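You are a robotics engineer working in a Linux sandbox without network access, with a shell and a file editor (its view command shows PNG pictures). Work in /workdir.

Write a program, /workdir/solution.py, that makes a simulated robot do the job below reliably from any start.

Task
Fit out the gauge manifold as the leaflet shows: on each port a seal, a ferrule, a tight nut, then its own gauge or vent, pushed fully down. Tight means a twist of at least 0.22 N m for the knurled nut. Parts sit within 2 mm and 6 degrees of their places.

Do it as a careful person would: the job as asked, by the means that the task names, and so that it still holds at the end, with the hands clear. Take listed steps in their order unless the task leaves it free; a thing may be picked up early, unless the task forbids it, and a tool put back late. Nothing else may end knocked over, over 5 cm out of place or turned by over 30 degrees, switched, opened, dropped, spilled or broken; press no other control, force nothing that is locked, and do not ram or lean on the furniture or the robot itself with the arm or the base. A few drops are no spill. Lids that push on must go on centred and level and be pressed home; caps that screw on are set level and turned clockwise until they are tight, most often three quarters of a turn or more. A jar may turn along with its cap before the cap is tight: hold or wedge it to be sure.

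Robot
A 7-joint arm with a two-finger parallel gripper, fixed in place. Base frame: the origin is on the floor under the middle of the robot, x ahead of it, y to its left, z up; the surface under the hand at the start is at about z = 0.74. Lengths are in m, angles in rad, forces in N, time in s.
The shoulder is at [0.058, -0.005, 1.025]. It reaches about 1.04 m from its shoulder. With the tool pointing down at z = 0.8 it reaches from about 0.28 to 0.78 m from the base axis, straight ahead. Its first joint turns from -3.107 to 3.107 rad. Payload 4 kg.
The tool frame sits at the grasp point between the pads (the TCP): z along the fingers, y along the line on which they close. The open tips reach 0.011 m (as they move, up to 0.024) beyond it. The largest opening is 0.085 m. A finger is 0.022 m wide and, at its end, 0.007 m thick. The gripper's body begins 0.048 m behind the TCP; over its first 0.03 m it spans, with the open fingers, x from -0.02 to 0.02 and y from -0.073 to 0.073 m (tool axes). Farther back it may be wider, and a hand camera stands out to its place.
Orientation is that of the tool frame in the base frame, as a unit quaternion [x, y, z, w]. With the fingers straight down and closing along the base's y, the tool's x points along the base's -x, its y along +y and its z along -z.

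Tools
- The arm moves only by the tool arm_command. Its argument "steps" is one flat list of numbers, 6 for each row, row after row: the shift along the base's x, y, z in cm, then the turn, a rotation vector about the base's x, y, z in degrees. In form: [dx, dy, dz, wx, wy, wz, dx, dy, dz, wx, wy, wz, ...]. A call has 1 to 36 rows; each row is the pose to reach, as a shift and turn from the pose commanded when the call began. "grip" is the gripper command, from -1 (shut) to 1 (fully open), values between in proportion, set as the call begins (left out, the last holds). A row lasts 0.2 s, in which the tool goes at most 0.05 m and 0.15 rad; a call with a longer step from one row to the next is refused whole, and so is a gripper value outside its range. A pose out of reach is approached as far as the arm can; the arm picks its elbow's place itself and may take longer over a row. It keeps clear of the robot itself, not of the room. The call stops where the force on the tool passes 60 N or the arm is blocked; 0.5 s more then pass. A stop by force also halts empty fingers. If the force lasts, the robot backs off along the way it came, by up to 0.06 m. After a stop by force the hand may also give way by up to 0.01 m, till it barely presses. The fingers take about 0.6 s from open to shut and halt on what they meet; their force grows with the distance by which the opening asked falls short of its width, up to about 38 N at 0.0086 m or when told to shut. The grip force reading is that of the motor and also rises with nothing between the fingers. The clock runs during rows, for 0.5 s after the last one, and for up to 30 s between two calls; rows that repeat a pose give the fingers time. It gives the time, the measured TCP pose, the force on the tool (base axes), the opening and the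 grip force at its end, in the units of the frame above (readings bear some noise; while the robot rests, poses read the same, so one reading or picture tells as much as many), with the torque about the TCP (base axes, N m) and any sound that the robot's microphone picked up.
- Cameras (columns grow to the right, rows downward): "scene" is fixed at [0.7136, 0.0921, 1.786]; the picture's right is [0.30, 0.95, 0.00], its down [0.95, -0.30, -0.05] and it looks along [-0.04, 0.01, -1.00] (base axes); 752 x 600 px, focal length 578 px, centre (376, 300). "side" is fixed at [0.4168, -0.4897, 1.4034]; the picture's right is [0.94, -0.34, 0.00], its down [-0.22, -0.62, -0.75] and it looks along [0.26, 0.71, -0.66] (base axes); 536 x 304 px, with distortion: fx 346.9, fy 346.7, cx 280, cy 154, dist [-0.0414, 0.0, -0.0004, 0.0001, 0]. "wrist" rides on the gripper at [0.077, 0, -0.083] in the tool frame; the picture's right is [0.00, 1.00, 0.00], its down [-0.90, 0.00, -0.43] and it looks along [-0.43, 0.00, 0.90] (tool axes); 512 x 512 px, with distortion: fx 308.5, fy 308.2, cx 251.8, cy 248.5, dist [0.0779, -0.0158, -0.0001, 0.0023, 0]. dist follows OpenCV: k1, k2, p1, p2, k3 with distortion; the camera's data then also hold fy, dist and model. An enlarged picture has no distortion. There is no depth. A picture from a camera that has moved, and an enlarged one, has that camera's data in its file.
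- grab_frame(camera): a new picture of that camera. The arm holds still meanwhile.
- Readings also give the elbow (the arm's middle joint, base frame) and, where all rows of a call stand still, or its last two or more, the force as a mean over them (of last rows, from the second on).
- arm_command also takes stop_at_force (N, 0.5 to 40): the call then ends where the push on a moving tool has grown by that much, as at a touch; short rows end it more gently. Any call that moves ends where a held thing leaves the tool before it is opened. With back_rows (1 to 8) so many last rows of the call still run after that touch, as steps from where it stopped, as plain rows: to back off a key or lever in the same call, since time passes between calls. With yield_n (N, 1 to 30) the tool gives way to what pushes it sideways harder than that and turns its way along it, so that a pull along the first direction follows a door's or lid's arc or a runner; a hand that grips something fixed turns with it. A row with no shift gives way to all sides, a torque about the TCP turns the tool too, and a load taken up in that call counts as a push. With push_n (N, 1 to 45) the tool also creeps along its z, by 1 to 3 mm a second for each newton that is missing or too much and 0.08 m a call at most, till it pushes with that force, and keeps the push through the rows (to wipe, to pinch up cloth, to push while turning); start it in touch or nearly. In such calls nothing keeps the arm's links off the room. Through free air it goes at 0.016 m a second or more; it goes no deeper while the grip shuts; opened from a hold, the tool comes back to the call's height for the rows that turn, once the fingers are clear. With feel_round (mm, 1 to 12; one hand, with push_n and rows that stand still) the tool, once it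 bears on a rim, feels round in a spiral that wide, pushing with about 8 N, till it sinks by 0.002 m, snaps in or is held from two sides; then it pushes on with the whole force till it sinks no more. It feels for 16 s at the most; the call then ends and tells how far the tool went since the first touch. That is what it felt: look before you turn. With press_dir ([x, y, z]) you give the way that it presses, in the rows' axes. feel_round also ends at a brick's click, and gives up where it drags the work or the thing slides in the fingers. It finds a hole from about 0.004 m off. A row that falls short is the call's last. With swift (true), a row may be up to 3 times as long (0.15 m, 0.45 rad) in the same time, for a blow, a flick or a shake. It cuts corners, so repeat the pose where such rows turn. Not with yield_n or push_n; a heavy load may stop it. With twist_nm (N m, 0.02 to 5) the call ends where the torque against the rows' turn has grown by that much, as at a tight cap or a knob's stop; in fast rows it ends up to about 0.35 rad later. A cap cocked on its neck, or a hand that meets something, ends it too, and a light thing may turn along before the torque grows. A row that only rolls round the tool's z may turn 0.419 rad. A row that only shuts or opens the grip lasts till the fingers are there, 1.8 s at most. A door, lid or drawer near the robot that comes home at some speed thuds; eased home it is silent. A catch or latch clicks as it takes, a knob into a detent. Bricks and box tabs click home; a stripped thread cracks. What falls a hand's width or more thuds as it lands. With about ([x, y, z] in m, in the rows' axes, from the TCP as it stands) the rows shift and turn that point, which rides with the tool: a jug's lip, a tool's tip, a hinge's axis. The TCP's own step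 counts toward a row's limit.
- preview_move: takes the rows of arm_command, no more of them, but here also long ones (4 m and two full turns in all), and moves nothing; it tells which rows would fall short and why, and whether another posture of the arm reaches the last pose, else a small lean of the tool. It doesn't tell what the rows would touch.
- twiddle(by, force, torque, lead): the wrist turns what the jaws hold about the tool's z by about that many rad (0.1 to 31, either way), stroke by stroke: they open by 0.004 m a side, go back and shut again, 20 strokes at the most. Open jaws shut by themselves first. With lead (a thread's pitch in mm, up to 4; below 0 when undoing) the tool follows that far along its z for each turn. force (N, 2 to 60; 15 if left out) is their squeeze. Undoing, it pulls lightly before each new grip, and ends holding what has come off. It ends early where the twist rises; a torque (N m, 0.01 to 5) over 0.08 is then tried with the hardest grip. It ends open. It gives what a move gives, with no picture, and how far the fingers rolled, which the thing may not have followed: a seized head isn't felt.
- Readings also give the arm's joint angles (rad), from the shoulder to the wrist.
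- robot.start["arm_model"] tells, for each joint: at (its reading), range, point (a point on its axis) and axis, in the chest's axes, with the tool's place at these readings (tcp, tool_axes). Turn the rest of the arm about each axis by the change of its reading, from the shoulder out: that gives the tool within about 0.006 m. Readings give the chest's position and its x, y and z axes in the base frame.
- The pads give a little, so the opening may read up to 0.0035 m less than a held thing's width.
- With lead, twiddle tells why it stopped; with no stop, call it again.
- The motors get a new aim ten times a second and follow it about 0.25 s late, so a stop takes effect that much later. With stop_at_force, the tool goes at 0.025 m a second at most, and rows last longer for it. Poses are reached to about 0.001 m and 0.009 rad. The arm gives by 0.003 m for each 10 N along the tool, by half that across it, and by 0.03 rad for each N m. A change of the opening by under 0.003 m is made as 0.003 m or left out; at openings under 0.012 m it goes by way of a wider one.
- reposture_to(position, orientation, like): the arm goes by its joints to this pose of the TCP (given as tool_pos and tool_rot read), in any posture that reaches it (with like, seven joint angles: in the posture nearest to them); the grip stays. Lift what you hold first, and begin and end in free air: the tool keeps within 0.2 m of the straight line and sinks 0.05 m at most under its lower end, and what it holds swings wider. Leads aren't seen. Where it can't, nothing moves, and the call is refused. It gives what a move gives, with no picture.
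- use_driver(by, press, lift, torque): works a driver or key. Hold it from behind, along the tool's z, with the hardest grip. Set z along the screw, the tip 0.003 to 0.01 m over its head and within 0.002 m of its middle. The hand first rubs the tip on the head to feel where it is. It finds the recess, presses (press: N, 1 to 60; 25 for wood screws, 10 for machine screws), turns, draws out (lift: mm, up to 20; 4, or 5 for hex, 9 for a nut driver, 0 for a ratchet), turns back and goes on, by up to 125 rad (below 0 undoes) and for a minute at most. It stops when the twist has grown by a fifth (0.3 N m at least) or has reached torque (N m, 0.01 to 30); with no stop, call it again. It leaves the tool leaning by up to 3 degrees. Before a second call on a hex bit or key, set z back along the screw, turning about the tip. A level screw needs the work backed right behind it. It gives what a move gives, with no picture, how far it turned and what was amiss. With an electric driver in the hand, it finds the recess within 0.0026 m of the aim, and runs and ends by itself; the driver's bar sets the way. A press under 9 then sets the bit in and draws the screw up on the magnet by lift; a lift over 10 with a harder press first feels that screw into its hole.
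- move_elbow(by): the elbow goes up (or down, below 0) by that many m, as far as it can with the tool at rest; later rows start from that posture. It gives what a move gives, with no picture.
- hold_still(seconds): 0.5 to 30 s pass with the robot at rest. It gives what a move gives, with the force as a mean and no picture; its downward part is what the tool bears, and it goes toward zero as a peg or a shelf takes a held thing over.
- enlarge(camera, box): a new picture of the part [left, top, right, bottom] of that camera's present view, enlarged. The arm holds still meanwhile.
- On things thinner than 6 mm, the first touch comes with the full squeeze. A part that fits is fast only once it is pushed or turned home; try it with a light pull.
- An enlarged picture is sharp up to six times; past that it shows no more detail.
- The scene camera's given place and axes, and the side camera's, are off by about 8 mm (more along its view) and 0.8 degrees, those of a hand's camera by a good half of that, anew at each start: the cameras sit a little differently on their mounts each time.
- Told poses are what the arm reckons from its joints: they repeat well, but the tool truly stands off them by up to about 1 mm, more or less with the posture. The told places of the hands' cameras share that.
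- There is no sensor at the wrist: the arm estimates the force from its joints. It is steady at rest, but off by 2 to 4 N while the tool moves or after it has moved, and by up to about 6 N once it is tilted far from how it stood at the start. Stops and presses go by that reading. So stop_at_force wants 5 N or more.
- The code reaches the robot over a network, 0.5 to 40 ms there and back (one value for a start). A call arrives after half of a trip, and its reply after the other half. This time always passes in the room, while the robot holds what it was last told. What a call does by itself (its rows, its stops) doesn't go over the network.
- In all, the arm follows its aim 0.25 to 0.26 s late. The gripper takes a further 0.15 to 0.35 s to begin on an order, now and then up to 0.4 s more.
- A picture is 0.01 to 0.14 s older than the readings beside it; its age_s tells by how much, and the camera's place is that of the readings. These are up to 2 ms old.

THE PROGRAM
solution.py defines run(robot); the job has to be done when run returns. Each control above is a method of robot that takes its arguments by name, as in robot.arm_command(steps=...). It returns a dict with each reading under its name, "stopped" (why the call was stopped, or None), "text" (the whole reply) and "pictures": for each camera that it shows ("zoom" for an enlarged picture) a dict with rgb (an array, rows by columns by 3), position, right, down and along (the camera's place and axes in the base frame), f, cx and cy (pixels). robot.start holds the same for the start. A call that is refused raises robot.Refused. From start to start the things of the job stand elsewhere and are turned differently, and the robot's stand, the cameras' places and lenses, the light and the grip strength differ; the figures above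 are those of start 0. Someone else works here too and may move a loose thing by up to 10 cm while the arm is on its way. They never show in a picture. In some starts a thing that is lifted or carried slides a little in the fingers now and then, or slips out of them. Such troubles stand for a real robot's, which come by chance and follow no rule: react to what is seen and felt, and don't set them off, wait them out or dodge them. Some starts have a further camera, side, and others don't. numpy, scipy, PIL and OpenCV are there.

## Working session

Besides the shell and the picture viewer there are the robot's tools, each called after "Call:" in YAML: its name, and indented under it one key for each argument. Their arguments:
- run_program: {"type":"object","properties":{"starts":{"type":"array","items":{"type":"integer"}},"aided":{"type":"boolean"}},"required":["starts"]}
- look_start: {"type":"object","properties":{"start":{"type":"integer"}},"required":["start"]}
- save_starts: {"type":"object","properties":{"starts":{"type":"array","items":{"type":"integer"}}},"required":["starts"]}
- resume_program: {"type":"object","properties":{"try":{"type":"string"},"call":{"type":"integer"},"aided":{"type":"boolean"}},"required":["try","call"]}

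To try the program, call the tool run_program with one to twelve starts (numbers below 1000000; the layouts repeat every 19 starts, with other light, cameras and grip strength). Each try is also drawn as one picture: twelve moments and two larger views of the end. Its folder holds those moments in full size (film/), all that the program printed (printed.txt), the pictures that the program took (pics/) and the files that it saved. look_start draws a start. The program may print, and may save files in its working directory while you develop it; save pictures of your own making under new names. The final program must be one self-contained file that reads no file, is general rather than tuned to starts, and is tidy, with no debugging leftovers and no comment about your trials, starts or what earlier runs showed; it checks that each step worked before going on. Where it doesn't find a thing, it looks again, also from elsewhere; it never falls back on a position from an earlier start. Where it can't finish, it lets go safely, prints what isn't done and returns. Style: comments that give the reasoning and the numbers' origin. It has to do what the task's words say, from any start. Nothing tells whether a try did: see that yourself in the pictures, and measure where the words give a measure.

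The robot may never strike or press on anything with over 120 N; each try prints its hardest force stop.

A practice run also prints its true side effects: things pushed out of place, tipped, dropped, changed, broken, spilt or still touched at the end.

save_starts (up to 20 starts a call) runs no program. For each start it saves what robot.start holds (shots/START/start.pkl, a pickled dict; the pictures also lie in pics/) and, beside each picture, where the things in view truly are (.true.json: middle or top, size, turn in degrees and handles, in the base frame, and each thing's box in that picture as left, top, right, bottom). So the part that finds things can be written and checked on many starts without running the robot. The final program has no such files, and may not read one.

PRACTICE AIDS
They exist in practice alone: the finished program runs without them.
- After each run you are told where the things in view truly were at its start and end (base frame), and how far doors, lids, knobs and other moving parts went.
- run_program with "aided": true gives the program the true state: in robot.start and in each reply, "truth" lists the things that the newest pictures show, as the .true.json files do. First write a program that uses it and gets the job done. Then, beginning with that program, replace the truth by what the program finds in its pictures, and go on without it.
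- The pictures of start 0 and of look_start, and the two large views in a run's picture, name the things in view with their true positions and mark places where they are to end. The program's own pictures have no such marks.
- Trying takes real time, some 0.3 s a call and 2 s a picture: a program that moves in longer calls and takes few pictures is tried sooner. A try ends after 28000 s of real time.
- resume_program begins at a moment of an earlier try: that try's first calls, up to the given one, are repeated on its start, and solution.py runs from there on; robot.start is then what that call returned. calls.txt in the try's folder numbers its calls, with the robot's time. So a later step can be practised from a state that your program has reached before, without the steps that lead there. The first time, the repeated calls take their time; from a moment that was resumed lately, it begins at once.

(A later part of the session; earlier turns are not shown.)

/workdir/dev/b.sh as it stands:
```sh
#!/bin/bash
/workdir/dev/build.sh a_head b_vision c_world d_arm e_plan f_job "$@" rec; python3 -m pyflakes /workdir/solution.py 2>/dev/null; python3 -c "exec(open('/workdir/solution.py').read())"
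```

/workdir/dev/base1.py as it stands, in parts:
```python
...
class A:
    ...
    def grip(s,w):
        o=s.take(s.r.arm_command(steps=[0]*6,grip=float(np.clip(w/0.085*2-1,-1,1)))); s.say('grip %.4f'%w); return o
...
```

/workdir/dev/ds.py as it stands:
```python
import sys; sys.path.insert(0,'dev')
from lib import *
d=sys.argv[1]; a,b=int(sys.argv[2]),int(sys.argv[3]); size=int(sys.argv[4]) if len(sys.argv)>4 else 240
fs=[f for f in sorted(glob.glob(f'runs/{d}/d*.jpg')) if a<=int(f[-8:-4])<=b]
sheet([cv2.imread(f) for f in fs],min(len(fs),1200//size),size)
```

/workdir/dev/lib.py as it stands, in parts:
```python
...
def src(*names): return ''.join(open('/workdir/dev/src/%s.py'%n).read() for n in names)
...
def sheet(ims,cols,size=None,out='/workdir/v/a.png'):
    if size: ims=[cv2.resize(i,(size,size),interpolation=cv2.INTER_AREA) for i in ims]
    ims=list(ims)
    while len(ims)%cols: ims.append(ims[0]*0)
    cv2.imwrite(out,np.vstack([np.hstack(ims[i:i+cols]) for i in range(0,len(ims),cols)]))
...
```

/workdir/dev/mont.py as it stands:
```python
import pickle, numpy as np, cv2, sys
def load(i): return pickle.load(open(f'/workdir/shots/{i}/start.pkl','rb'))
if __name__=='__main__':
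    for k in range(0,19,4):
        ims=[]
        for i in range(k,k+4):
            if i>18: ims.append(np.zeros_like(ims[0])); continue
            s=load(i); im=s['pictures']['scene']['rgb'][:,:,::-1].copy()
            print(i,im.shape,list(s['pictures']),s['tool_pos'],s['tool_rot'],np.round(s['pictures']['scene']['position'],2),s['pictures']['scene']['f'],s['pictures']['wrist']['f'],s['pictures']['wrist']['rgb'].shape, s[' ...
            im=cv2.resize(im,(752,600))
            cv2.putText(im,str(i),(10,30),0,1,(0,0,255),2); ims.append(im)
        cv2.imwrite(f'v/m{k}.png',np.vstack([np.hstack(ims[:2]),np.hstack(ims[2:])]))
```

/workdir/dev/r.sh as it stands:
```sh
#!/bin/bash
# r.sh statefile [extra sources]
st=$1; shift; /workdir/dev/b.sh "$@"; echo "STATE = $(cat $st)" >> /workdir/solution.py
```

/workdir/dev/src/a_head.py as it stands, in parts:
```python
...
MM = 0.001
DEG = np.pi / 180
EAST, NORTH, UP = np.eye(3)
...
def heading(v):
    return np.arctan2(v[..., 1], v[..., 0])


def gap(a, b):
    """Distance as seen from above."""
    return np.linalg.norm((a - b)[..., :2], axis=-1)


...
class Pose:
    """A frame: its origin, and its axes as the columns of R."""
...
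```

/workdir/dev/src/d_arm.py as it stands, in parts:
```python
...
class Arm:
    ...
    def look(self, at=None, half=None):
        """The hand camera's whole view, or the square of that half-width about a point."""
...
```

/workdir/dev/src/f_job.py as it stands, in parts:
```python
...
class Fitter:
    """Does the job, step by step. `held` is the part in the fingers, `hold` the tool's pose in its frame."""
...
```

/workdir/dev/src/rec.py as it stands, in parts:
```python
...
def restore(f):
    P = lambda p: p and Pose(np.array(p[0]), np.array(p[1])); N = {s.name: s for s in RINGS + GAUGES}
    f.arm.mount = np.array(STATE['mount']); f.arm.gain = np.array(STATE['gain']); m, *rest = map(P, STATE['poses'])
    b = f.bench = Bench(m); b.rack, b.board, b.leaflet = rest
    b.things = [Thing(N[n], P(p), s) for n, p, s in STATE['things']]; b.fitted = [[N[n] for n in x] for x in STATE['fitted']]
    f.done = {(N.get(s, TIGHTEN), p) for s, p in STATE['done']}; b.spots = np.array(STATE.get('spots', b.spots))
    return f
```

```bash
cd /workdir; for s in 1 2 3 5 6 10 12 18; do grep -h "\] hold" runs/029_start$s/log.txt | sed "s/^/$s /"; done | sed -E 's/ +/ /g; s/\[ /[/g; s/ \]/]/g; s/hold //; s/ gauge//; s/ fitting//' | grep -v seal | sort -k3,3 -s | cut -c1-150
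```

```text
1 [470] cold cathode w 0.0499 [0.21 0.91 -0.06] 2.432 | [1.07 0.89 -0.16] pitch -0.4687 2.488 tilt 9.876 TRUE [1.6 -0.5 -0.2] tilt 0
2 [494] cold cathode w 0.0497 [-0.07 1.19 -0.64] 3.293 | [-0.89 1.22 -0.46] pitch 0.5469 3.397 tilt 66.07 TRUE [0.2 -0.4 -0.] tilt 1
3 [436] cold cathode w 0.0497 [0.29 -0.29 -0.14] 2.253 | [0.3 -0.3 -0.05] pitch -0.07812 2.254 tilt 0.05843 TRUE [-1.2 0.3 -0.1] tilt 0
5 [436] cold cathode w 0.0496 [0.06 0.66 -0.62] 2.144 | [0.22 0.66 -0.57] pitch -0.1563 2.148 tilt 0.2258 TRUE [-0. 0.6 -0.1] tilt 0
6 [582] cold cathode w 0.05 [-1.58 -0.77 -4.49] 3.714 | [-5.05 -0.83 -3.14] pitch 2.031 3.981 tilt 51.82 TRUE [1.2 0.4 1.4] tilt 2
10 [444] cold cathode w 0.0492 [0.37 0.92 -0.33] 1.896 | [0.6 0.89 -0.31] pitch -0.1563 1.886 tilt 0.3784 TRUE [-0.7 -0.1 1.2] tilt 0
12 [602] cold cathode w 0.0496 [-0.52 0.17 1.76] 4.005 | [0.02 0.15 1.76] pitch -0.3125 4.025 tilt 40.01 TRUE [-0.1 0.3 2.3] tilt 0
18 [682] cold cathode w 0.0491 [0.42 -0.15 -4.57] 2.466 | [1.03 -0.15 -4.37] pitch -0.4687 2.553 tilt 0.1107 []
1 [107] ferrule w 0.0277 [0.13 0.43 0.19] 2.793 | [0.04 0.44 0.3] pitch 0.1562 2.798 tilt 0 TRUE [1.2 0.4 -0.7] tilt 0
1 [123] ferrule w 0.0273 [0.05 0.4 0.2] 2.876 | [-0.05 0.4 0.3] pitch 0.07813 2.894 tilt 0.1148 TRUE [1.1 -0.3 -0.8] tilt 0
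1 [139] ferrule w 0.0269 [-0.17 0.97 0.26] 2.702 | [-0.3 1. 0.43] pitch 0.2344 2.706 tilt 9.937 TRUE [1. 0.2 -1.] tilt 0
1 [155] ferrule w 0.0277 [0.06 0.87 -0.27] 2.811 | [-0.17 0.89 -0.03] pitch 0.2344 2.816 tilt -0.1327 TRUE [1.1 0.9 -1.2] tilt 0
2 [100] ferrule w 0.0273 [0.05 1.16 -0.28] 2.652 | [-0.17 1.16 -0.07] pitch 0.4687 2.666 tilt 0.08088 TRUE [-0.9 0.4 -0.5] tilt 0
2 [116] ferrule w 0.0267 [-0.11 1.09 -0.] 2.589 | [-0.4 1.07 0.29] pitch 0.3906 2.598 tilt 0 TRUE [-0.4 0.4 0.4] tilt 0
2 [134] ferrule w 0.0275 [-0.2 1.09 0.32] 2.571 | [-0.41 1.08 0.52] pitch 0.3125 2.579 tilt -0.1921 TRUE [-0.6 0.5 0.8] tilt 0
2 [152] ferrule w 0.0275 [0.57 1.08 -0.35] 2.707 | [0.36 1.08 -0.13] pitch 0.4688 2.726 tilt 0.2284 TRUE [-0.5 0.1 -0.1] tilt 0
3 [107] ferrule w 0.0277 [-0.04 -0.29 0.52] 2.477 | [-0.24 -0.28 0.73] pitch 0.3125 2.489 tilt -0.02201 TRUE [-0.5 0.5 0.7] tilt 0
3 [123] ferrule w 0.0266 [-0.22 -0.19 0.3] 2.744 | [-0.3 -0.19 0.35] pitch 0.2344 2.748 tilt -0.1565 TRUE [-1.6 0.8 0.5] tilt 0
3 [139] ferrule w 0.0274 [-0.11 -0.46 0.47] 2.646 | [-0.02 -0.44 0.37] pitch -0.07813 2.646 tilt -0.1719 TRUE [-1.5 -0.4 0.5] tilt 0
3 [155] ferrule w 0.0266 [-0.1 -0.42 0.4] 2.741 | [-0.45 -0.43 0.75] pitch 0.5469 2.749 tilt -0.1339 TRUE [-0.4 0.2 0.8] tilt 0
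5 [112] ferrule w 0.0272 [-0.05 0.72 -0.12] 2.555 | [-0.15 0.73 -0.02] pitch 0.1563 2.557 tilt 0 TRUE [-0. 0.7 -0.3] tilt 0
5 [128] ferrule w 0.0268 [-0.3 0.76 0.52] 3.034 | [-0.21 0.73 0.33] pitch -0.4687 3.028 tilt 30.23 TRUE [-0.2 -0.3 -0.1] tilt 0
5 [144] ferrule w 0.0276 [-0.17 0.6 -0.37] 2.51 | [-0.38 0.6 -0.17] pitch 0.3125 2.52 tilt 0.1142 TRUE [0.3 0.6 0.1] tilt 0
5 [160] ferrule w 0.0268 [-0.59 1.01 -0.44] 3.723 | [-0.81 1.01 -0.37] pitch 1.406 3.735 tilt 40.06 TRUE [-0.2 0.7 0.1] tilt 0
6 [100] ferrule w 0.0268 [0.09 -0.51 0.22] 2.468 | [-0.05 -0.5 0.37] pitch 0.1563 2.468 tilt -0.03986 TRUE [0.8 -0.9 0.6] tilt 0
6 [147] ferrule w 0.0268 [-0.35 -0.89 0.31] 2.179 | [-0.49 -0.89 0.48] pitch 0.3125 2.184 tilt 10.13 TRUE [-0.2 -1. 0.5] tilt 0
6 [178] ferrule w 0.0276 [-0.32 -0.82 0.15] 2.301 | [-0.59 -0.82 0.41] pitch 0.5469 2.312 tilt -0.1146 TRUE [0.7 -0.2 1.] tilt 0
6 [194] ferrule w 0.0268 [-0.64 -0.52 0.54] 2.65 | [-0.54 -0.51 0.44] pitch -0.1562 2.651 tilt -0.04856 TRUE [0.1 -0.4 1.1] tilt 0
10 [161] ferrule w 0.0267 [0.06 0.59 0.29] 2.546 | [-0.18 0.6 0.54] pitch 0.3906 2.554 tilt 0.01982 TRUE [-0.6 -0.2 1.] tilt 0
10 [177] ferrule w 0.0271 [-0.07 0.19 0.5] 2.48 | [-0.28 0.2 0.7] pitch 0.3906 2.499 tilt -0.03986 TRUE [-0.1 -0. 1.5] tilt 0
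10 [193] ferrule w 0.0277 [0.05 0.44 -0.04] 2.408 | [-0.16 0.44 0.16] pitch 0.3906 2.415 tilt -0.01993 TRUE [-0.3 -0.1 0.9] tilt 0
12 [102] ferrule w 0.0264 [-0.17 -0.12 0.26] 2.753 | [-0.6 -0.09 0.71] pitch 0.5469 2.777 tilt -0.01993 TRUE [0.5 0.2 1.] tilt 0
12 [120] ferrule w 0.0272 [-0.1 -0.01 0.4] 2.641 | [-0.3 -0.01 0.6] pitch 0.3125 2.652 tilt -0.06865 TRUE [0.5 -0.1 1.2] tilt 0
12 [153] ferrule w 0.0272 [-0.04 -0.57 0.25] 2.636 | [-0.21 -0.57 0.49] pitch 0.5469 2.641 tilt 20.04 TRUE [0.1 0.3 0.4] tilt 0
18 [498] ferrule w 0.0272 [-0.4 0.05 0.88] 2.665 | [-0.46 0.04 0.93] pitch 0.1562 2.665 tilt 0.1341 TRUE [-1.2 0.4 1.2] tilt 0
18 [514] ferrule w 0.0269 [-0.48 -0.24 0.82] 2.795 | [-0.52 -0.24 0.83] pitch 0.3125 2.8 tilt 0.251 TRUE [-1. 1.2 1.1] tilt 0
18 [536] ferrule w 0.0269 [-0.04 -0.16 0.37] 2.752 | [-0.19 -0.14 0.52] pitch 0.3125 2.765 tilt 0.2425 []
1 [171] nut w 0.0406 [0.74 0.79 0.17] 2.688 | [0.86 0.78 0.07] pitch -0.1562 2.684 tilt 0.08084 TRUE [1.7 0.1 -0.5] tilt 0
1 [283] nut w 0.041 [-0.46 0.89 0.08] 2.684 | [0.01 0.84 -0.29] pitch -0.5469 2.701 tilt 0.06802 TRUE [1. -0.4 -0.4] tilt 0
1 [344] nut w 0.041 [-0.45 0.54 -0.33] 2.751 | [-0.32 0.53 -0.42] pitch -0.1562 2.752 tilt -0.2592 TRUE [1.1 0.1 -1.] tilt 0
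1 [397] nut w 0.0406 [1.08 0.52 -0.85] 2.909 | [1. 0.52 -0.81] pitch 0.07812 2.911 tilt -10.05 TRUE [1.9 -0.3 -1.6] tilt 0
2 [168] nut w 0.0408 [0.02 1.31 0.26] 2.507 | [0.14 1.31 0.17] pitch -0.1563 2.51 tilt -0.2257 TRUE [-0.2 0.1 -0.3] tilt 0
2 [225] nut w 0.0405 [0.51 1.04 -0.14] 2.547 | [0.84 1.05 -0.36] pitch -0.3906 2.549 tilt 0.133 TRUE [0.4 0.7 -0.1] tilt 0
2 [266] nut w 0.0408 [0.21 0.87 -0.4] 2.509 | [0.48 0.85 -0.52] pitch -0.4688 2.516 tilt 0.2456 TRUE [-0.5 0.7 -0.5] tilt 0
2 [323] nut w 0.0408 [0.36 1.28 0.14] 2.618 | [0.48 1.26 0.05] pitch -0.1563 2.619 tilt -0.07428 TRUE [0.2 0.4 0.5] tilt 0
3 [171] nut w 0.0407 [0.08 -0.23 0.57] 2.56 | [0.02 -0.24 0.62] pitch 0.07812 2.568 tilt -0.03933 TRUE [-1.1 0.2 0.6] tilt 0
3 [224] nut w 0.0403 [-0.02 -0.32 0.39] 2.651 | [0.05 -0.3 0.34] pitch -0.1562 2.645 tilt 0.06865 TRUE [-1.3 0.1 0.7] tilt 0
3 [286] nut w 0.0407 [-1.06 -0.46 0.57] 2.754 | [-1.08 -0.46 0.57] pitch 0.07813 2.755 tilt 0.05262 TRUE [-2.4 -0. 0.6] tilt 0
3 [339] nut w 0.0403 [-0.11 -0.41 0.57] 3.039 | [-0.05 -0.42 0.52] pitch -0.07812 3.04 tilt -0.0557 TRUE [-1. -0.3 0.7] tilt 0
5 [176] nut w 0.0408 [0.39 0.75 -0.07] 2.443 | [0.62 0.74 -0.21] pitch -0.3906 2.451 tilt 0 TRUE [0.9 0.5 0.1] tilt 0
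5 [229] nut w 0.0408 [0.06 0.79 0.14] 2.546 | [0.25 0.8 0.] pitch -0.2344 2.543 tilt 0.0102 TRUE [0.2 0.6 0.5] tilt 0
5 [299] nut w 0.0408 [-0.08 0.88 0.18] 2.312 | [0.79 0.87 -0.52] pitch -0.9375 2.293 tilt -0.09448 TRUE [0.7 0.3 -0.1] tilt 0
5 [369] nut w 0.0408 [0.1 0.75 -0.] 2.28 | [-0.74 0.76 0.68] pitch 1.016 2.325 tilt -0.2492 TRUE [0.8 0.6 -0.5] tilt 0
6 [210] nut w 0.0408 [-0.25 -0.51 0.12] 2.487 | [0.32 -0.51 -0.36] pitch -0.625 2.502 tilt -0.1403 TRUE [0.5 -0.7 -0.1] tilt 0
6 [263] nut w 0.0408 [-0.09 -0.94 0.25] 2.427 | [0.66 -0.94 -0.32] pitch -0.9375 2.452 tilt 0.01993 TRUE [0.6 -0.7 0.5] tilt 0
6 [350] nut w 0.0404 [-0.14 -0.73 0.13] 2.234 | [0.5 -0.73 -0.35] pitch -0.8594 2.251 tilt 0.02017 TRUE [0.5 -0.8 0.4] tilt 0
6 [453] nut w 0.0404 [-0.47 -0.54 -0.15] 2.453 | [0.18 -0.53 -0.68] pitch -0.7812 2.473 tilt -0.01009 TRUE [0.3 -0.8 0.6] tilt 0
10 [209] nut w 0.0403 [-0.68 0.32 0.57] 2.287 | [-0.04 0.27 0.05] pitch -0.7031 2.308 tilt 0 TRUE [-0.2 0.1 1.3] tilt 0
10 [304] nut w 0.0409 [-0.25 0.43 0.19] 2.344 | [0.65 0.44 -0.5] pitch -1.016 2.375 tilt 0 TRUE [0.3 0.1 1.5] tilt 0
10 [366] nut w 0.0399 [-0.39 0.53 0.16] 2.314 | [0.32 0.52 -0.4] pitch -0.7812 2.333 tilt 0.02993 TRUE [-1. 0.2 1.5] tilt 0
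12 [305] nut w 0.0409 [-0.12 -0.2 0.39] 2.482 | [0.84 -0.22 -0.29] pitch -1.172 2.485 tilt 0.2284 TRUE [0.1 -0.3 0.7] tilt 0
12 [425] nut w 0.0409 [-0.63 0.18 0.44] 2.466 | [0.11 0.18 -0.1] pitch -0.8594 2.464 tilt -0.03917 TRUE [-0.1 0.7 0.9] tilt 0
12 [507] nut w 0.0409 [-0.31 0.03 0.7] 2.693 | [-0.05 0.04 0.55] pitch -0.2344 2.686 tilt -9.693 TRUE [0.2 0. 1.1] tilt 0
18 [552] nut w 0.0405 [-0.32 0.13 0.89] 2.669 | [0.02 0.12 0.61] pitch -0.3125 2.67 tilt 0.1341 []
18 [597] nut w 0.0408 [-0.48 0.08 0.5] 2.585 | [0.26 0.06 -0.05] pitch -0.8594 2.643 tilt -0.1142 []
18 [607] nut w 0.0408 [0.76 0.11 -1.91] 2.43 | [0.37 0.12 -1.63] pitch 0.5469 2.464 tilt 0.0102 []
1 [430] thermal w 0.0398 [0.46 0.66 -0.13] 2.724 | [0.5 0.7 0.09] pitch -0.1562 2.738 tilt 0.1039 TRUE [0.8 0.1 -0.6] tilt 0
2 [475] thermal w 0.0397 [0.48 1.02 -0.33] 4.279 | [0.48 1.02 -0.33] pitch -3.624e-17 4.279 tilt 39.9 TRUE [-0. -0.1 -0.] tilt 0
3 [455] thermal w 0.0396 [0.06 -0.13 -0.25] 3.057 | [0.14 -0.12 -0.19] pitch -0.07812 3.064 tilt 20.14 TRUE [-1.3 -0.2 0.1] tilt 0
5 [474] thermal w 0.0396 [0.71 0.72 -0.72] 2.365 | [0.97 0.74 -0.53] pitch -0.2344 2.396 tilt 9.769 TRUE [0.9 0.4 0.] tilt 0
6 [563] thermal w 0.0392 [1.08 -0.52 -0.56] 1.813 | [0.52 -0.19 -0.51] pitch 0.625 1.819 tilt 0.009974 TRUE [1.4 0. 0.5] tilt 1
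1 [489] thermocouple w 0.0316 [-1.5 0.7 -4.31] 3.554 | [1.22 0.56 -2.51] pitch -1.25 3.118 tilt 50.05 TRUE [1. 0.8 -0.9] tilt 0
2 [380] thermocouple w 0.0316 [2.07 1.6 -1.92] 1.629 | [1.29 1.65 -2.99] pitch 1.406 1.991 tilt 0.03942 TRUE [-0.7 0.2 -0.5] tilt 1
3 [396] thermocouple w 0.0317 [0.64 -0.19 -0.29] 2.32 | [1.06 -0.1 -2.69] pitch 1.875 2.554 tilt -0.2285 TRUE [-0.1 -0.2 0.3] tilt 0
5 [493] thermocouple w 0.032 [1.21 1.08 -1.75] 1.337 | [1.42 1.03 -4.84] pitch 1.875 1.407 tilt 9.608 TRUE [0.4 0.2 0.2] tilt 1
6 [523] thermocouple w 0.0312 [1.78 -0.66 -1.47] 1.732 | [1.4 -0.68 -2.93] pitch 1.328 1.969 tilt 0.3621 TRUE [0.4 -0.9 0.7] tilt 1
12 [581] thermocouple w 0.0315 [2.46 0.34 -2.43] 1.909 | [1.52 0.38 -3.85] pitch 1.641 2.122 tilt 0 TRUE [0.5 0.2 0.5] tilt 0
1 [449] vent w 0.0335 [1.89 -0.04 -4.6] 2.658 | [1.76 -0.09 -4.82] pitch 0.3125 2.667 tilt -0.03917 TRUE [0.6 -0.8 -0.5] tilt 0
3 [415] vent w 0.0335 [2.7 0.08 -4.56] 2.346 | [1.83 0.46 -4.46] pitch 0.7031 2.355 tilt -0.2801 TRUE [-1.3 0.6 -0.] tilt 1
5 [455] vent w 0.0336 [1.69 0.65 -4.42] 2.42 | [1.69 0.65 -4.42] pitch 9.21e-19 2.42 tilt -0.1107 TRUE [-0.4 0.3 -0.6] tilt 0
6 [544] vent w 0.0336 [1.79 -0.5 -4.46] 2.216 | [1.63 -0.37 -5.32] pitch 0.7031 2.25 tilt 0.01971 TRUE [-0.2 0.1 0.6] tilt 0
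10 [519] vent w 0.0337 [0.34 0.82 -3.93] 4.048 | [0.83 0.83 -3.98] pitch -0.3125 4.06 tilt 29.99 TRUE [-0.3 0.2 1.] tilt 0
18 [703] vent w 0.0332 [1.59 -0.23 -3.96] 2.818 | [1.51 -0.16 -3.83] pitch -0.07812 2.816 tilt 0.1128 []
```

```bash
cd /workdir; python3 - <<'E'
import sys; sys.path.insert(0,'dev')
from lib import *
fs=['029_start5/d0052','029_start5/d0059','029_start5/d0063','029_start5/d0071','029_start10/d0084','029_start10/d0091','029_start10/d0095','029_start10/d0100']
sheet([cv2.imread(f'runs/{f}.jpg') for f in fs],4,300)
E
cat dev/src/x1.py dev/src/x3.py dev/src/x7.py
```

```text
def run(robot):
    a=Arm(robot)
    m=find_manifold(View(robot.start['pictures']['scene']),0.74)
    az=bearing(m.p) if m else 0
    home=Pose(SHOULDER*[1,1,0]+[0.45*np.cos(az),0.45*np.sin(az),1.1],attitude(az,25*DEG))
    a.reposture(home); print('home',np.array(joints_for(home)),a.reply['joint angles'],a.reply['stopped'])
    def go(p):
        s=a.follow(rows_between(a.pose,p,between)); print('go',np.array(joints_for(p) or 0).round(2),np.array(a.reply['joint angles']).round(2),(a.pose.p-p.p)*1000,s or '')
    go(camera_pose(m.p,0.5,az,32*DEG)); v=a.look(); m=find_manifold(v,0.74) or m
    for x in (-0.25,0.3):
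        t=m([x,0,0]); go(camera_pose(t,0.46,bearing(t),36*DEG)); a.look()
    P=m(PORT_FEET)+UP*0.02
    for i,d,yaw,tilt in ((2,0.33,0,25),(2,0.2,0,25),(2,0.2,90,20),(1,0.2,-90,20),(1,0.21,-30,0),(0,0.2,30,45)):
        t=(P[i]+P[i+1])/2; go(camera_pose(t,d,bearing(t)+yaw*DEG,tilt*DEG))
        for k in (i,i+1): a.look(P[k],0.034)
    print(robot.preview_move(steps=[0,0,5,0,0,0])); print(robot.preview_move(steps=[0,0,5,0,0,0,40,0,5,0,0,0]))
def seal_cycle(f, thing, d, w, spin=0, tilt=0, lift=0.03):
    arm, bench = f.arm, f.bench
    def goal():
        h = hold_for(thing, tilt * DEG); h = h.shifted(UP * (2.8 - d) * MM)
        return Pose.level(thing.pose.p, bench.board.yaw + np.pi + spin * DEG) * h
    arm.move(goal().shifted(UP * 0.03), grip=arm.grip_value(0.036)); f.measure(thing)
    f.measure(thing); g = goal()
    f.descend(g, slow=3 * MM, force=12); robot_hold(arm)
    err = arm.pose.p - g.p
    arm.grip(w * MM); hold = thing.pose.inverse() * arm.pose; w1 = arm.width
    arm.move(g.shifted(UP * lift), 0.015)
    part = arm.pose * hold.inverse(); across = arm.pose.R[:, 1]; ahead = unit(np.cross(across, part.axis))
    part = Pose(part.p, np.array([ahead, np.cross(part.axis, ahead), part.axis]).T)
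    view = arm.look(part.p, 0.024); st = np.array([1, 0.47, 1])
    p, s = fit_shape(view, SEAL, part, [slide(ahead, 0.7 * MM, 6), slide(across, 0.5 * MM, 2), swing(across, 4 * DEG, 6)], st)
    dbg(view, SEAL, p, st)
    print('d', d, 'w', w, 'spin', spin, 'tilt', tilt, '| zerr %.1f w %.1f %.1f F %.1f' % (err[2] * 1000, w1 * 1000, arm.width * 1000, arm.reply['gripper_force']), (part.local(p(UP * .002)) * 1000).round(1)[:2], 'pitch %.0f score %.1f' % (np.degrees(np.arcsin(p.axis @ ahead)), s), REC.n)
    arm.move(g.shifted(UP * 1.2 * MM), 0.008); arm.grip(0.036); arm.move(g.shifted(UP * 0.03), 0.015)
def run(robot):
    f = restore(Fitter(robot)); arm, bench = f.arm, f.bench
    S = sorted(bench.loose(SEAL), key=lambda t: gap(t.middle, 0))
    for thing, combos in zip(S[1:], COMBOS):
        f.travel((Pose.level(thing.pose.p, bench.board.yaw + np.pi) * hold_for(thing, 0)).shifted(UP * 0.06)); f.measure(thing)
        for c in combos: seal_cycle(f, thing, *c)
def robot_hold(arm): arm.note(arm.robot.hold_still(seconds=0.5), arm.aim)
COMBOS = [[(2.5, 4, 90), (2.5, 4, 70), (2.5, 4, 50), (2.5, 4, 35), (2.5, 4, 20)], [(4.5, 4, 0, 10), (4.5, 4, 0, 20), (4.5, 4, 0, 30), (4.5, 4, 0, 45), (4.5, 4, 0, 58)], [(3, 4, 0), (4, 4, 0), (3, 4, 8)]]
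def run(robot):
    arm = Arm(robot); p0 = arm.pose
    def truth():
        o = robot.enlarge(camera='wrist', box=[156, 256, 356, 456])
        t = [t for t in o.get('truth') or [] if 'nut' in t['name'] and np.hypot(t['centre'][0] - p0.p[0], t['centre'][1] - p0.p[1]) < 0.01]
        return t and (t[0]['yaw'], t[0]['centre'][2])
    print(truth())
    for T in [0.25,0.25,0.3,0.3,0.35,0.35,0.4,0.4,0.4,0.45,0.45,0.45,0.45,0.55,0.55,0.65,0.65,0.8,0.8,0.45,0.45,0.35,0.35]:
        arm.grip(0.03)
        forth = [p0.turned(-UP * 20 * DEG * i, p0.p).shifted(-UP * PITCH * i / 18) for i in range(13)]
        st = arm.follow(forth[1:], twist_nm=T); m = arm.reply['moment'][2]
        rolled = (p0.pose_yaw if 0 else (p0.yaw - arm.pose.yaw)) % (2 * np.pi) / DEG
        arm.grip(0.049)
        k = int(min(rolled, 240) / 20)
        arm.follow(forth[:k + 1][::-1])
        print(T, 'rolled %.0f' % rolled, 'M', m, truth(), (st or '')[:18])
```

View /workdir/v/a.png

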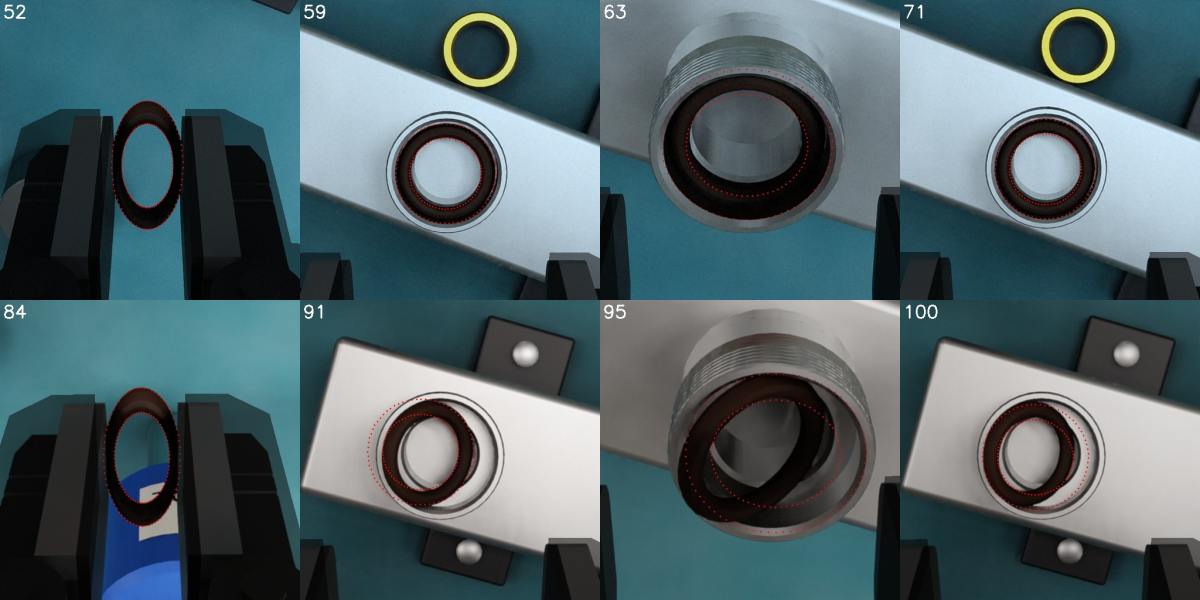

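```bash
cd /workdir; cat > dev/src/x8.py <<'E'
def run(robot):
    f = restore(Fitter(robot)); arm = f.arm
    c = f.bench.ports[1] + UP * 0.02
    def shot(tag):
        v = arm.look(c, 0.03)
        im = v.rgb[:, :, ::-1].copy(); cv2.putText(im, tag, (5, 30), 0, 1, (0, 0, 255), 2); cv2.imwrite('d%04d.jpg' % REC.n, im)
        print(tag, [(t['centre'], t['tilt']) for t in REC.last.get('truth') or [] if 'seal' in t['name'] and gap(np.array(t['centre']), c) < 0.02], arm.pose.p - c)
    shot('start')
    for w in (10, 14, 17.2, 20.4, 23.6, 26.8, 30, 36):
        arm.grip(w * MM); shot('%.1f>%.1f F%.1f' % (w, arm.width * 1000, arm.reply['gripper_force']))
E
dev/r.sh runs/029_start18/state_0043.txt x8
```

```text
(no output)
```

Call:
resume_program:
  try: "029_start18"
  call: 55
  aided: true

```text
start 18: the program ran to its end; ended at 99 s after 18 calls; force stops 0; side effects: none; picture: runs/030_start18/film.png
truly, at the start (base frame, m): rubber seal middle [0.701, -0.187, 0.757], turned -102.0 degrees; brass ferrule middle [0.516, 0.282, 0.745], turned 55.0 degrees; thermal gauge middle [0.877, 0.398, 0.794], turned 172.0 degrees; rubber seal middle [0.713, -0.129, 0.757], turned -102.0 degrees; brass ferrule middle [0.473, 0.198, 0.745], turned 87.0 degrees; thermocouple gauge middle [0.717, 0.548, 0.793], turned -31.0 degrees; rubber seal middle [0.642, -0.175, 0.757], turned -102.0 degrees; brass ferrule middle [0.484, 0.392, 0.745], turned 139.0 degrees; cold cathode gauge middle [0.564, 0.197, 0.795], turned -106.0 degrees; rubber seal middle [0.655, -0.117, 0.757], turned -102.0 degrees; brass ferrule middle [0.805, 0.418, 0.745], turned 121.0 degrees; vent fitting middle [0.722, 0.137, 0.786], turned -58.0 degrees; knurled nut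 middle [0.579, 0.106, 0.749], turned 151.0 degrees; knurled nut middle [0.791, -0.284, 0.749], turned 143.0 degrees; knurled nut middle [0.567, -0.133, 0.749], turned 129.0 degrees; knurled nut middle [0.507, 0.058, 0.749], turned 46.0 degrees
truly, at the end (base frame, m): rubber seal middle [0.685, 0.07, 0.811], turned -100.0 degrees; brass ferrule middle [0.516, 0.282, 0.745], turned 55.0 degrees; thermal gauge middle [0.877, 0.398, 0.794], turned 172.0 degrees; brass ferrule middle [0.473, 0.198, 0.745], turned 87.0 degrees; thermocouple gauge middle [0.717, 0.548, 0.793], turned -31.0 degrees; rubber seal middle [0.685, -0.01, 0.811], turned -99.0 degrees; brass ferrule middle [0.484, 0.392, 0.745], turned 139.0 degrees; cold cathode gauge middle [0.564, 0.197, 0.795], turned -106.0 degrees; brass ferrule middle [0.805, 0.418, 0.745], turned 121.0 degrees; vent fitting middle [0.722, 0.137, 0.786], turned -58.0 degrees; knurled nut middle [0.579, 0.106, 0.749], turned 151.0 degrees; knurled nut middle [0.791, -0.284, 0.749], turned 143.0 degrees; knurled nut middle [0.567, -0.133, 0.749], turned 129.0 degrees; knurled nut middle [0.507, 0.058, 0.749], turned 46.0 degrees; seal board middle [0.678, -0.152, 0.747], turned -102.0 degrees; leaflet middle [0.963, 0.116, 0.873], turned -105.0 degrees
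start [([0.686, 0.07, 0.82], 0)] [ 0.0007 -0.0003  0.025 ]
10.0>13.6 F14.5 [([0.686, 0.07, 0.82], 0)] [ 0.0007 -0.0003  0.0252]
14.0>13.6 F0.0 [([0.685, 0.07, 0.811], 0)] [ 0.0007 -0.0003  0.0252]
17.2>17.7 F0.0 [([0.685, 0.07, 0.811], 0)] [ 0.0007 -0.0003  0.0252]
20.4>20.7 F0.1 [([0.685, 0.07, 0.811], 0)] [ 0.0007 -0.0003  0.0252]
23.6>23.6 F0.1 [([0.685, 0.07, 0.811], 0)] [ 0.0007 -0.0003  0.0252]
26.8>26.9 F0.0 [([0.685, 0.07, 0.811], 0)] [ 0.0007 -0.0003  0.0252]
30.0>29.6 F0.0 [([0.685, 0.07, 0.811], 0)] [ 0.0007 -0.0003  0.0252]
36.0>35.5 F0.1 [([0.685, 0.07, 0.811], 0)] [ 0.0007 -0.0003  0.0252]
calls 17 wall 14
```

```bash
cd /workdir; python3 dev/ds.py 030_start18 0 8 300
```

```text
(no output)
```

View /workdir/v/a.png

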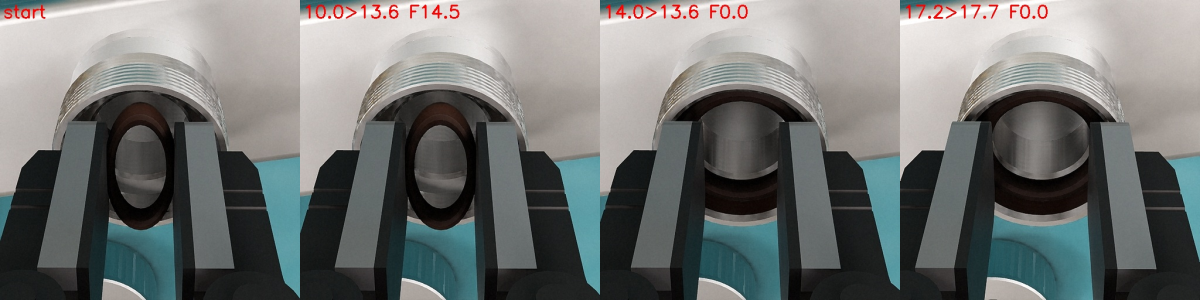

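```bash
cd /workdir; grep -v things runs/029_start2/log.txt | awk '/===== (cold|vent|therm)/{p=1} p' | cut -c1-165 | grep -n "" | sed -n '14,75p' | grep -v "travel" ; echo; grep -v things runs/029_start6/log.txt | awk '/===== cold/{p=1} p' | cut -c1-200 | head -24
```

```text
14:[387] colour 0.6721
15:[387] inspect thermocouple gauge [ 4.3    2.35  12.125]
17:[389] descend [ 0.7568  0.9218 20.0971] [-0.7 -0.2  1.1] stopped in row 19: the force on the tool changed by as much as was asked; the commanded pose now lies on the
18:[389] push 14.1
19:[390] push felt [ 2.1568 -2.4782 13.8971] None
21:[393] colour 0.7442
22:[393] inspect thermocouple gauge [ 4.425 -0.65   6.75 ]
24:[395] descend [ 1.1318  0.3218 20.2971] [-0.5 -0.2  0.1] stopped in row 21: the force on the tool changed by as much as was asked; the commanded pose now lies on the
25:[395] push 14.3
26:[396] push felt [-0.5682  2.4218 -0.0029] stopped in row 2: it sank and bears again, or is held from two sides; the commanded pose is now the measured one
27:[397] ===== vent fitting 0
28:[397] plan vent fitting [0.5419 0.212  0.7532] tilt -10 higher 0 room 23.39 45 cost 1.008
30:[399] plan vent fitting [0.5443 0.2152 0.7532] tilt -10 higher 0 room 21.06 45 cost 0.8754
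31:[401] measure vent fitting [0.5876 0.207  0.7484] [-1.4004  1.3495  0.    ] 1.919
32:[403] TROUBLE row 1 steps farther than a row can; nothing moved
34:[406] plan vent fitting [0.5429 0.2138 0.7532] tilt -10 higher 0 room 22.39 45 cost 0.9395
36:[408] plan vent fitting [0.5439 0.2146 0.7532] tilt -10 higher 0 room 21.38 45 cost 0.8761
37:[410] measure vent fitting [0.5875 0.207  0.7484] [-1.2117  1.8928  0.    ] 1.947
38:[412] TROUBLE row 1 steps farther than a row can; nothing moved
40:[415] plan vent fitting [0.543  0.2145 0.7532] tilt -10 higher 0 room 22.3 45 cost 0.9354
42:[417] plan vent fitting [0.5441 0.2161 0.7532] tilt -10 higher 0 room 21.22 45 cost 0.8863
43:[419] measure vent fitting [0.5875 0.2071 0.7484] [-1.6582 -1.0197  0.    ] 1.959
44:[421] TROUBLE row 1 steps farther than a row can; nothing moved
46:[424] plan vent fitting [0.5428 0.2141 0.7532] tilt -10 higher 0 room 22.58 45 cost 0.9369
48:[426] plan vent fitting [0.5442 0.2162 0.7532] tilt -10 higher 0 room 21.16 45 cost 0.8858
49:[428] measure vent fitting [0.5877 0.207  0.7484] [-1.5582 -1.2697  0.    ] 2.075
50:[430] TROUBLE row 1 steps farther than a row can; nothing moved
52:[433] plan vent fitting [0.543  0.214  0.7532] tilt -10 higher 0 room 22.32 45 cost 0.937
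54:[435] plan vent fitting [0.5442 0.2155 0.7532] tilt -10 higher 0 room 21.17 45 cost 0.8807
55:[437] measure vent fitting [0.5871 0.2066 0.7484] [-1.9339 -0.1207  0.    ] 2.013
56:[438] descend [3.425  1.9238 5.1913] [ 2.  -0.9  0.6] stopped in row 18: the force on the tool changed by as much as was asked; the commanded pose now lies on the ro
57:[438] TROUBLE the fingers met something on the way to the vent fitting
59:[441] plan vent fitting [0.5431 0.2137 0.7532] tilt -10 higher 0 room 22.18 45 cost 0.9426
61:[443] plan vent fitting [0.5437 0.215  0.7532] tilt -10 higher 0 room 21.58 45 cost 0.8804
62:[445] measure vent fitting [0.5877 0.2071 0.7484] [-0.9362  0.7432  0.    ] 2.014
63:[447] TROUBLE row 1 steps farther than a row can; nothing moved
65:[450] plan vent fitting [0.543  0.2145 0.7532] tilt -10 higher 0 room 22.35 45 cost 0.9371
67:[452] plan vent fitting [0.5442 0.2148 0.7532] tilt -10 higher 0 room 21.11 45 cost 0.8758
68:[454] measure vent fitting [0.5869 0.2065 0.7484] [-2.0604  1.1953  0.    ] 2.03
69:[455] descend [3.2628 1.448  5.4913] [ 0.4 -1.   2.5] stopped in row 18: the force on the tool changed by as much as was asked; the commanded pose now lies on the ro
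70:[455] TROUBLE the fingers met something on the way to the vent fitting
72:[458] plan vent fitting [0.543  0.2143 0.7532] tilt -10 higher 0 room 22.34 45 cost 0.9379
74:[460] plan vent fitting [0.5441 0.2149 0.7532] tilt -10 higher 0 room 21.27 45 cost 0.8757
75:[462] measure vent fitting [0.5868 0.2068 0.7484] [-1.9854  1.3953  0.    ] 2.017

[573] ===== cold cathode gauge 1
[573] plan cold cathode gauge [0.8348 0.5255 0.7946] tilt 50 higher 0 room 44.05 13.7 cost 2.155
[574] travel 0.125 err [ 0.5413  0.0393 -0.5874] q [ 0.83  1.12  0.25  0.64  0.38  0.69 -0.83] [ 0.77  1.12  0.    0.64  0.7   0.73 -0.96]
[575] plan cold cathode gauge [0.8326 0.5252 0.7946] tilt 50 higher 0 room 44.19 13.7 cost 2.039
[577] measure cold cathode gauge [0.8331 0.5262 0.7396] [0.5156 0.9844 0.    ] 3.536
[578] descend [ 0.6098 -0.6933 -0.6874] [-0.5  1.8  0.5] 
[579] grip 0.05 28.1 [0.2 1.3 1.6]
[580] TROUBLE stopped in row 10: the arm was blocked; the commanded pose is now the measured one
[581] travel 0.185 err [ 2.7853  5.4958 34.8   ] q [ 1.46  0.59  1.14  2.1   0.82  0.05 -1.6 ] [ 0.66  0.44  0.    2.1  -1.46 -0.6   0.82]
[582] hold cold cathode gauge w 0.05 [-1.58 -0.77 -4.49] 3.714 | [-5.05 -0.83 -3.14] pitch 2.031 3.981 tilt 51.82 TRUE [1.2 0.4 1.4] tilt 2
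[583] port 1 nut [0. 0. 0.] 0
[585] descend [ 0.9886  0.3816 -0.4905] [ 1.5  0.8 -2. ] 
[585] short -3.491
[588] travel 0.125 err [-0.1287  0.1173  0.9995] q [-0.05  0.5  -0.51  1.52  0.35  0.86 -0.26] [ 0.29  0.44  0.    1.53 -0.    0.82 -0.  ]
[589] colour 0.9251
[589] inspect cold cathode gauge [-0.375  0.1   -0.375]
[590] travel 0.125 err [-0.0761  0.6082 -0.6008] q [ 0.1   0.81 -0.46  0.95  0.33  1.44 -0.19] [ 0.29  0.76  0.    0.97 -0.    1.41 -0.  ]
[591] descend [0.5239 0.3082 6.3992] [-1.7  0.3  9.7] 
[591] push 0.3992
[593] travel 0.125 err [-0.1    -0.4    -5.1375] q [ 0.12  0.79 -0.44  0.86  0.31  1.55 -0.16] [ 0.29  0.75  0.    0.85  0.    1.54 -0.  ]
```

```bash
cd /workdir; sed -n 396,405p runs/029_start2/calls.txt; grep -v things runs/029_start2/log.txt | awk '/===== cold/{p=1} p' | cut -c1-200 | head -18;  python3 - <<'E'
import sys; sys.path.insert(0,'dev')
from lib import *
fs=['029_start2/d0401','029_start2/d0437','029_start2/d0380','029_start2/d0387']
sheet([cv2.imread(f'runs/{f}.jpg') for f in fs],4,380)
E
```

```text
396 814.0 s arm_command
397 815.7 s arm_command
398 822.4 s arm_command
399 822.5 s enlarge
400 824.3 s arm_command
401 824.3 s enlarge
402 827.1 s arm_command
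403 829.5 s arm_command
404 833.2 s arm_command
405 833.2 s enlarge
[485] ===== cold cathode gauge 1
[485] plan cold cathode gauge [0.8086 0.631  0.7949] tilt 65 higher 0 room 60.59 27.99 cost 2.714
[486] travel 0.125 err [ 0.0105  0.3975 -1.2813] q [ 0.62  1.27 -0.85  0.83  2.06  0.85 -1.55] [ 0.88  1.13  0.    0.86  1.41  0.48 -1.64]
[487] plan cold cathode gauge [0.809  0.6314 0.7949] tilt 65 higher 0 room 60.66 27.99 cost 2.561
[489] measure cold cathode gauge [0.8087 0.6313 0.7399] [-0.2969 -0.0469  0.    ] 2.8
[490] descend [-0.0721 -0.0062 -0.9813] [ 1.2 -0.9  1.9] 
[491] grip 0.0497 38.4 [ 1.3 -0.9  2. ]
[492] TROUBLE stopped in row 11: the arm was blocked; the commanded pose is now the measured one
[493] travel 0.125 err [ 2.8401  1.7362 19.    ] q [-1.    1.16 -1.42  2.25  2.69  0.44 -1.55] [-0.18  0.57  0.    2.29  1.01 -0.97 -0.26]
[494] hold cold cathode gauge w 0.0497 [-0.07  1.19 -0.64] 3.293 | [-0.89  1.22 -0.46] pitch 0.5469 3.397 tilt 66.07 TRUE [ 0.2 -0.4 -0. ] tilt 1
[495] port 1 nut [0. 0. 0.] 0
[497] descend [ 1.0897 -0.2894  2.7615] [ 2.1 -0.9 -2. ] stopped in row 31: the force on the tool changed by as much as was asked; the commanded pose now lies on the row's line, as far along as the to
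[497] short -0.2385
[500] travel 0.125 err [-0.4849  0.1798  0.2974] q [ 0.79  0.51  0.78  1.57  2.62 -0.89 -2.72] [ 0.29  0.44  0.    1.54  0.    0.82 -0.  ]
[501] colour 0.9207
[501] inspect cold cathode gauge [ 1.125   0.325  -0.1875]
[502] travel 0.125 err [-0.3326  0.6468 -0.9029] q [ 0.64  0.85  0.86  1.    2.54 -1.51 -2.8 ] [ 0.29  0.76  0.    0.97 -0.    1.41 -0.  ]
[503] descend [0.1674 0.1468 5.7971] [-1.4 -0.2  8.8] 
```

View /workdir/v/a.png

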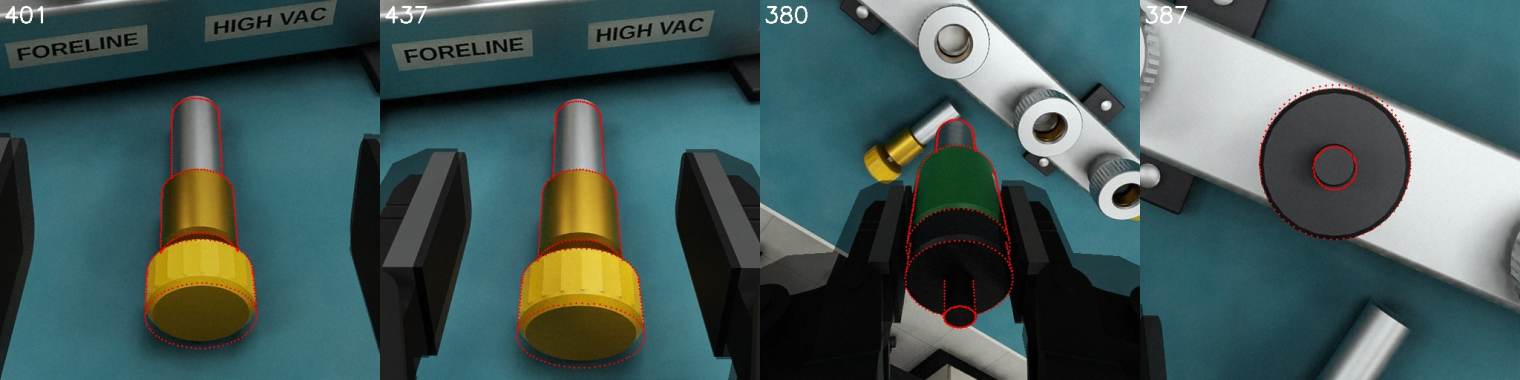

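```bash
cd /workdir; grep -E "^\[(39[89]|40[0-4]|43[4-8])\]" runs/029_start2/log.txt | grep -v "\] things" | cut -c1-420; python3 - <<'E'
import sys; sys.path.insert(0,'/workdir/dev')
from lib import *
exec(src('a_head','b_vision','c_world','d_arm','e_plan'))
f=open('/workdir/runs/029_start2/fits.pkl','rb')
while True:
    try: r=pickle.load(f)
    except EOFError: break
    if r[1].startswith('vent'):
        P=lambda p: Pose(np.array(p[0]),np.array(p[1]))
        print(r[0], heading(P(r[2]).axis)/DEG, heading(P(r[3]).axis)/DEG, P(r[4]).p, P(r[4]).axis)
E
```

```text
[398] travel 0.125 err [4.695  6.7485 0.8684] q [ 0.68  1.16 -0.87  2.27  1.78  2.05 -3.06] [ 1.31  0.9   0.    2.31 -1.5  -1.3  -0.07]
[399] plan vent fitting [0.5443 0.2152 0.7532] tilt -10 higher 0 room 21.06 45 cost 0.8754
[401] measure vent fitting [0.5876 0.207  0.7484] [-1.4004  1.3495  0.    ] 1.919
[403] TROUBLE row 1 steps farther than a row can; nothing moved
[434] travel 0.125 err [3.4732 3.7636 2.1684] q [ 0.68  1.16 -0.88  2.26  1.77  2.05 -3.06] [ 1.31  0.9   0.    2.28 -1.52 -1.29 -0.04]
[435] plan vent fitting [0.5442 0.2155 0.7532] tilt -10 higher 0 room 21.17 45 cost 0.8807
[437] measure vent fitting [0.5871 0.2066 0.7484] [-1.9339 -0.1207  0.    ] 2.013
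[438] descend [3.425  1.9238 5.1913] [ 2.  -0.9  0.6] stopped in row 18: the force on the tool changed by as much as was asked; the commanded pose now lies on the row's line, as far along as the tool got
[438] TROUBLE the fingers met something on the way to the vent fitting
401 168.9375 168.0 [0.387 0.253 0.981] [ 0.724 -0.143 -0.675]
410 168.875 168.0 [0.388 0.251 0.981] [ 0.722 -0.142 -0.678]
419 168.9375 170.0 [0.388 0.252 0.982] [ 0.725 -0.142 -0.674]
428 168.9375 170.0 [0.388 0.252 0.981] [ 0.727 -0.137 -0.673]
437 168.8125 169.0 [0.447 0.238 0.898] [ 0.729 -0.135 -0.671]
445 168.93749999999997 169.0 [0.388 0.252 0.981] [ 0.723 -0.139 -0.677]
454 168.875 168.0 [0.447 0.239 0.898] [ 0.728 -0.151 -0.669]
462 168.875 168.0 [0.447 0.239 0.898] [ 0.727 -0.147 -0.671]
```

```bash
cd /workdir; cat dev/t5.py; python3 - <<'E'
import pickle
s=pickle.load(open('/workdir/shots/2/start.pkl','rb'))
m=s['arm_model']
print([j['range'] for j in (m['joints'] if 'joints' in m else m)] if True else m)
E
```

```text
import sys; sys.path.insert(0,'dev')
from lib import *
from mont import load
exec(src('a_head','b_vision','c_world','d_arm','e_plan'))
NAME={'rubber seal':SEAL,'brass ferrule':FERRULE,'knurled nut':NUT,**{g.name:g for g in GAUGES}}
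FX=pickle.load(open('dev/fixed.pkl','rb'))
def bench_of(i):
    k=[j for j in (i,i+19,i+38) if j in FX][0]
    m,rack,board,leaf=[Pose.level(*f) for f in FX[k]]
    v=View(load(k)['pictures']['scene']); A=[];B=[]
    for t in truth(i):
        if NAME[t['name']] in RINGS:
            c=np.array(t['centre']); f=find_rings(v,NAME[t['name']],t['foot_top_z'][0],c,0.03,0.5)
            if f: A.append(f[0][1]); B.append(c)
    sol=least_squares(lambda x:(Pose.level([x[0],x[1],0],x[2])(np.array(A)-m.p)*[1,1,0]*(1+x[3])+m.p-B)[:,:2].ravel(),np.zeros(4),loss='soft_l1',f_scale=0.002).x
    fix=lambda p:Pose(Pose.level([sol[0],sol[1],0],sol[2])(p.p-m0)*[1+sol[3],1+sol[3],1]+m0,turn(UP*sol[2])@p.R); m0=m.p.copy()
    m,rack,board,leaf=map(fix,(m,rack,board,leaf))
    b=Bench(m); b.rack,b.board,b.leaflet=rack,board,leaf
    for t in truth(i):
        s=NAME[t['name']]; c=np.array(t['centre'])
        if t['tilt']<20: b.things.append(Thing(s,Pose.level(c-UP*s.height/2)))
        else:
            p,sc=find_gauge(v,s,0.74,lambda h:gap(h,c)<0.07); print('lying',i,s.name,sc); b.things.append(Thing(s,fix(p)))
    b.board=Pose.level(np.append(np.mean([t.pose.p for t in b.loose(SEAL)],0)[:2],0.74),np.radians([t for t in truth(i) if t["name"]=="rubber seal"][0]["yaw"]+90))
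    return b
if __name__=='__main__':
  for i in map(int,sys.argv[1:]):
    b=bench_of(i); start=Pose(np.array([0.5,0,1.1]),attitude(0,0.4)); msg=[]; t0=time.time()
    for shape,z in ((SEAL,0.021),(FERRULE,0.017),(NUT,0.017)):
        for k in range(4):
            p=best_plan(b,b.loose(shape),Pose.level(b.ports[k]+UP*z),[k],start)
            if p is None: msg.append('NONE'); b.fitted[k].append(shape); continue
            msg.append('%d%s/%.0f/%.0f'%(round(p.tilt/DEG),'^' if p.higher else '',p.pick.room*1000,p.put.room*1000)); b.things.remove(p.thing); b.fitted[k].append(shape); start=p.put.hover
        msg.append('|')
    for k,shape in enumerate(GAUGES):
        p=best_plan(b,b.loose(shape),Pose.level(b.ports[k]),[k],start)
        if p is None: msg.append('NONE'); continue
        msg.append('%d%s/%.0f/%.0f'%(round(p.tilt/DEG),'^' if p.higher else '',p.pick.room*1000,p.put.room*1000)); b.things.remove(p.thing); b.fitted[k].append(shape); start=p.put.hover
    print(i,' '.join(msg),'%.0fs'%(time.time()-t0))Traceback (most recent call last):
  File "<stdin>", line 4, in <module>
TypeError: string indices must be integers, not 'str'
```

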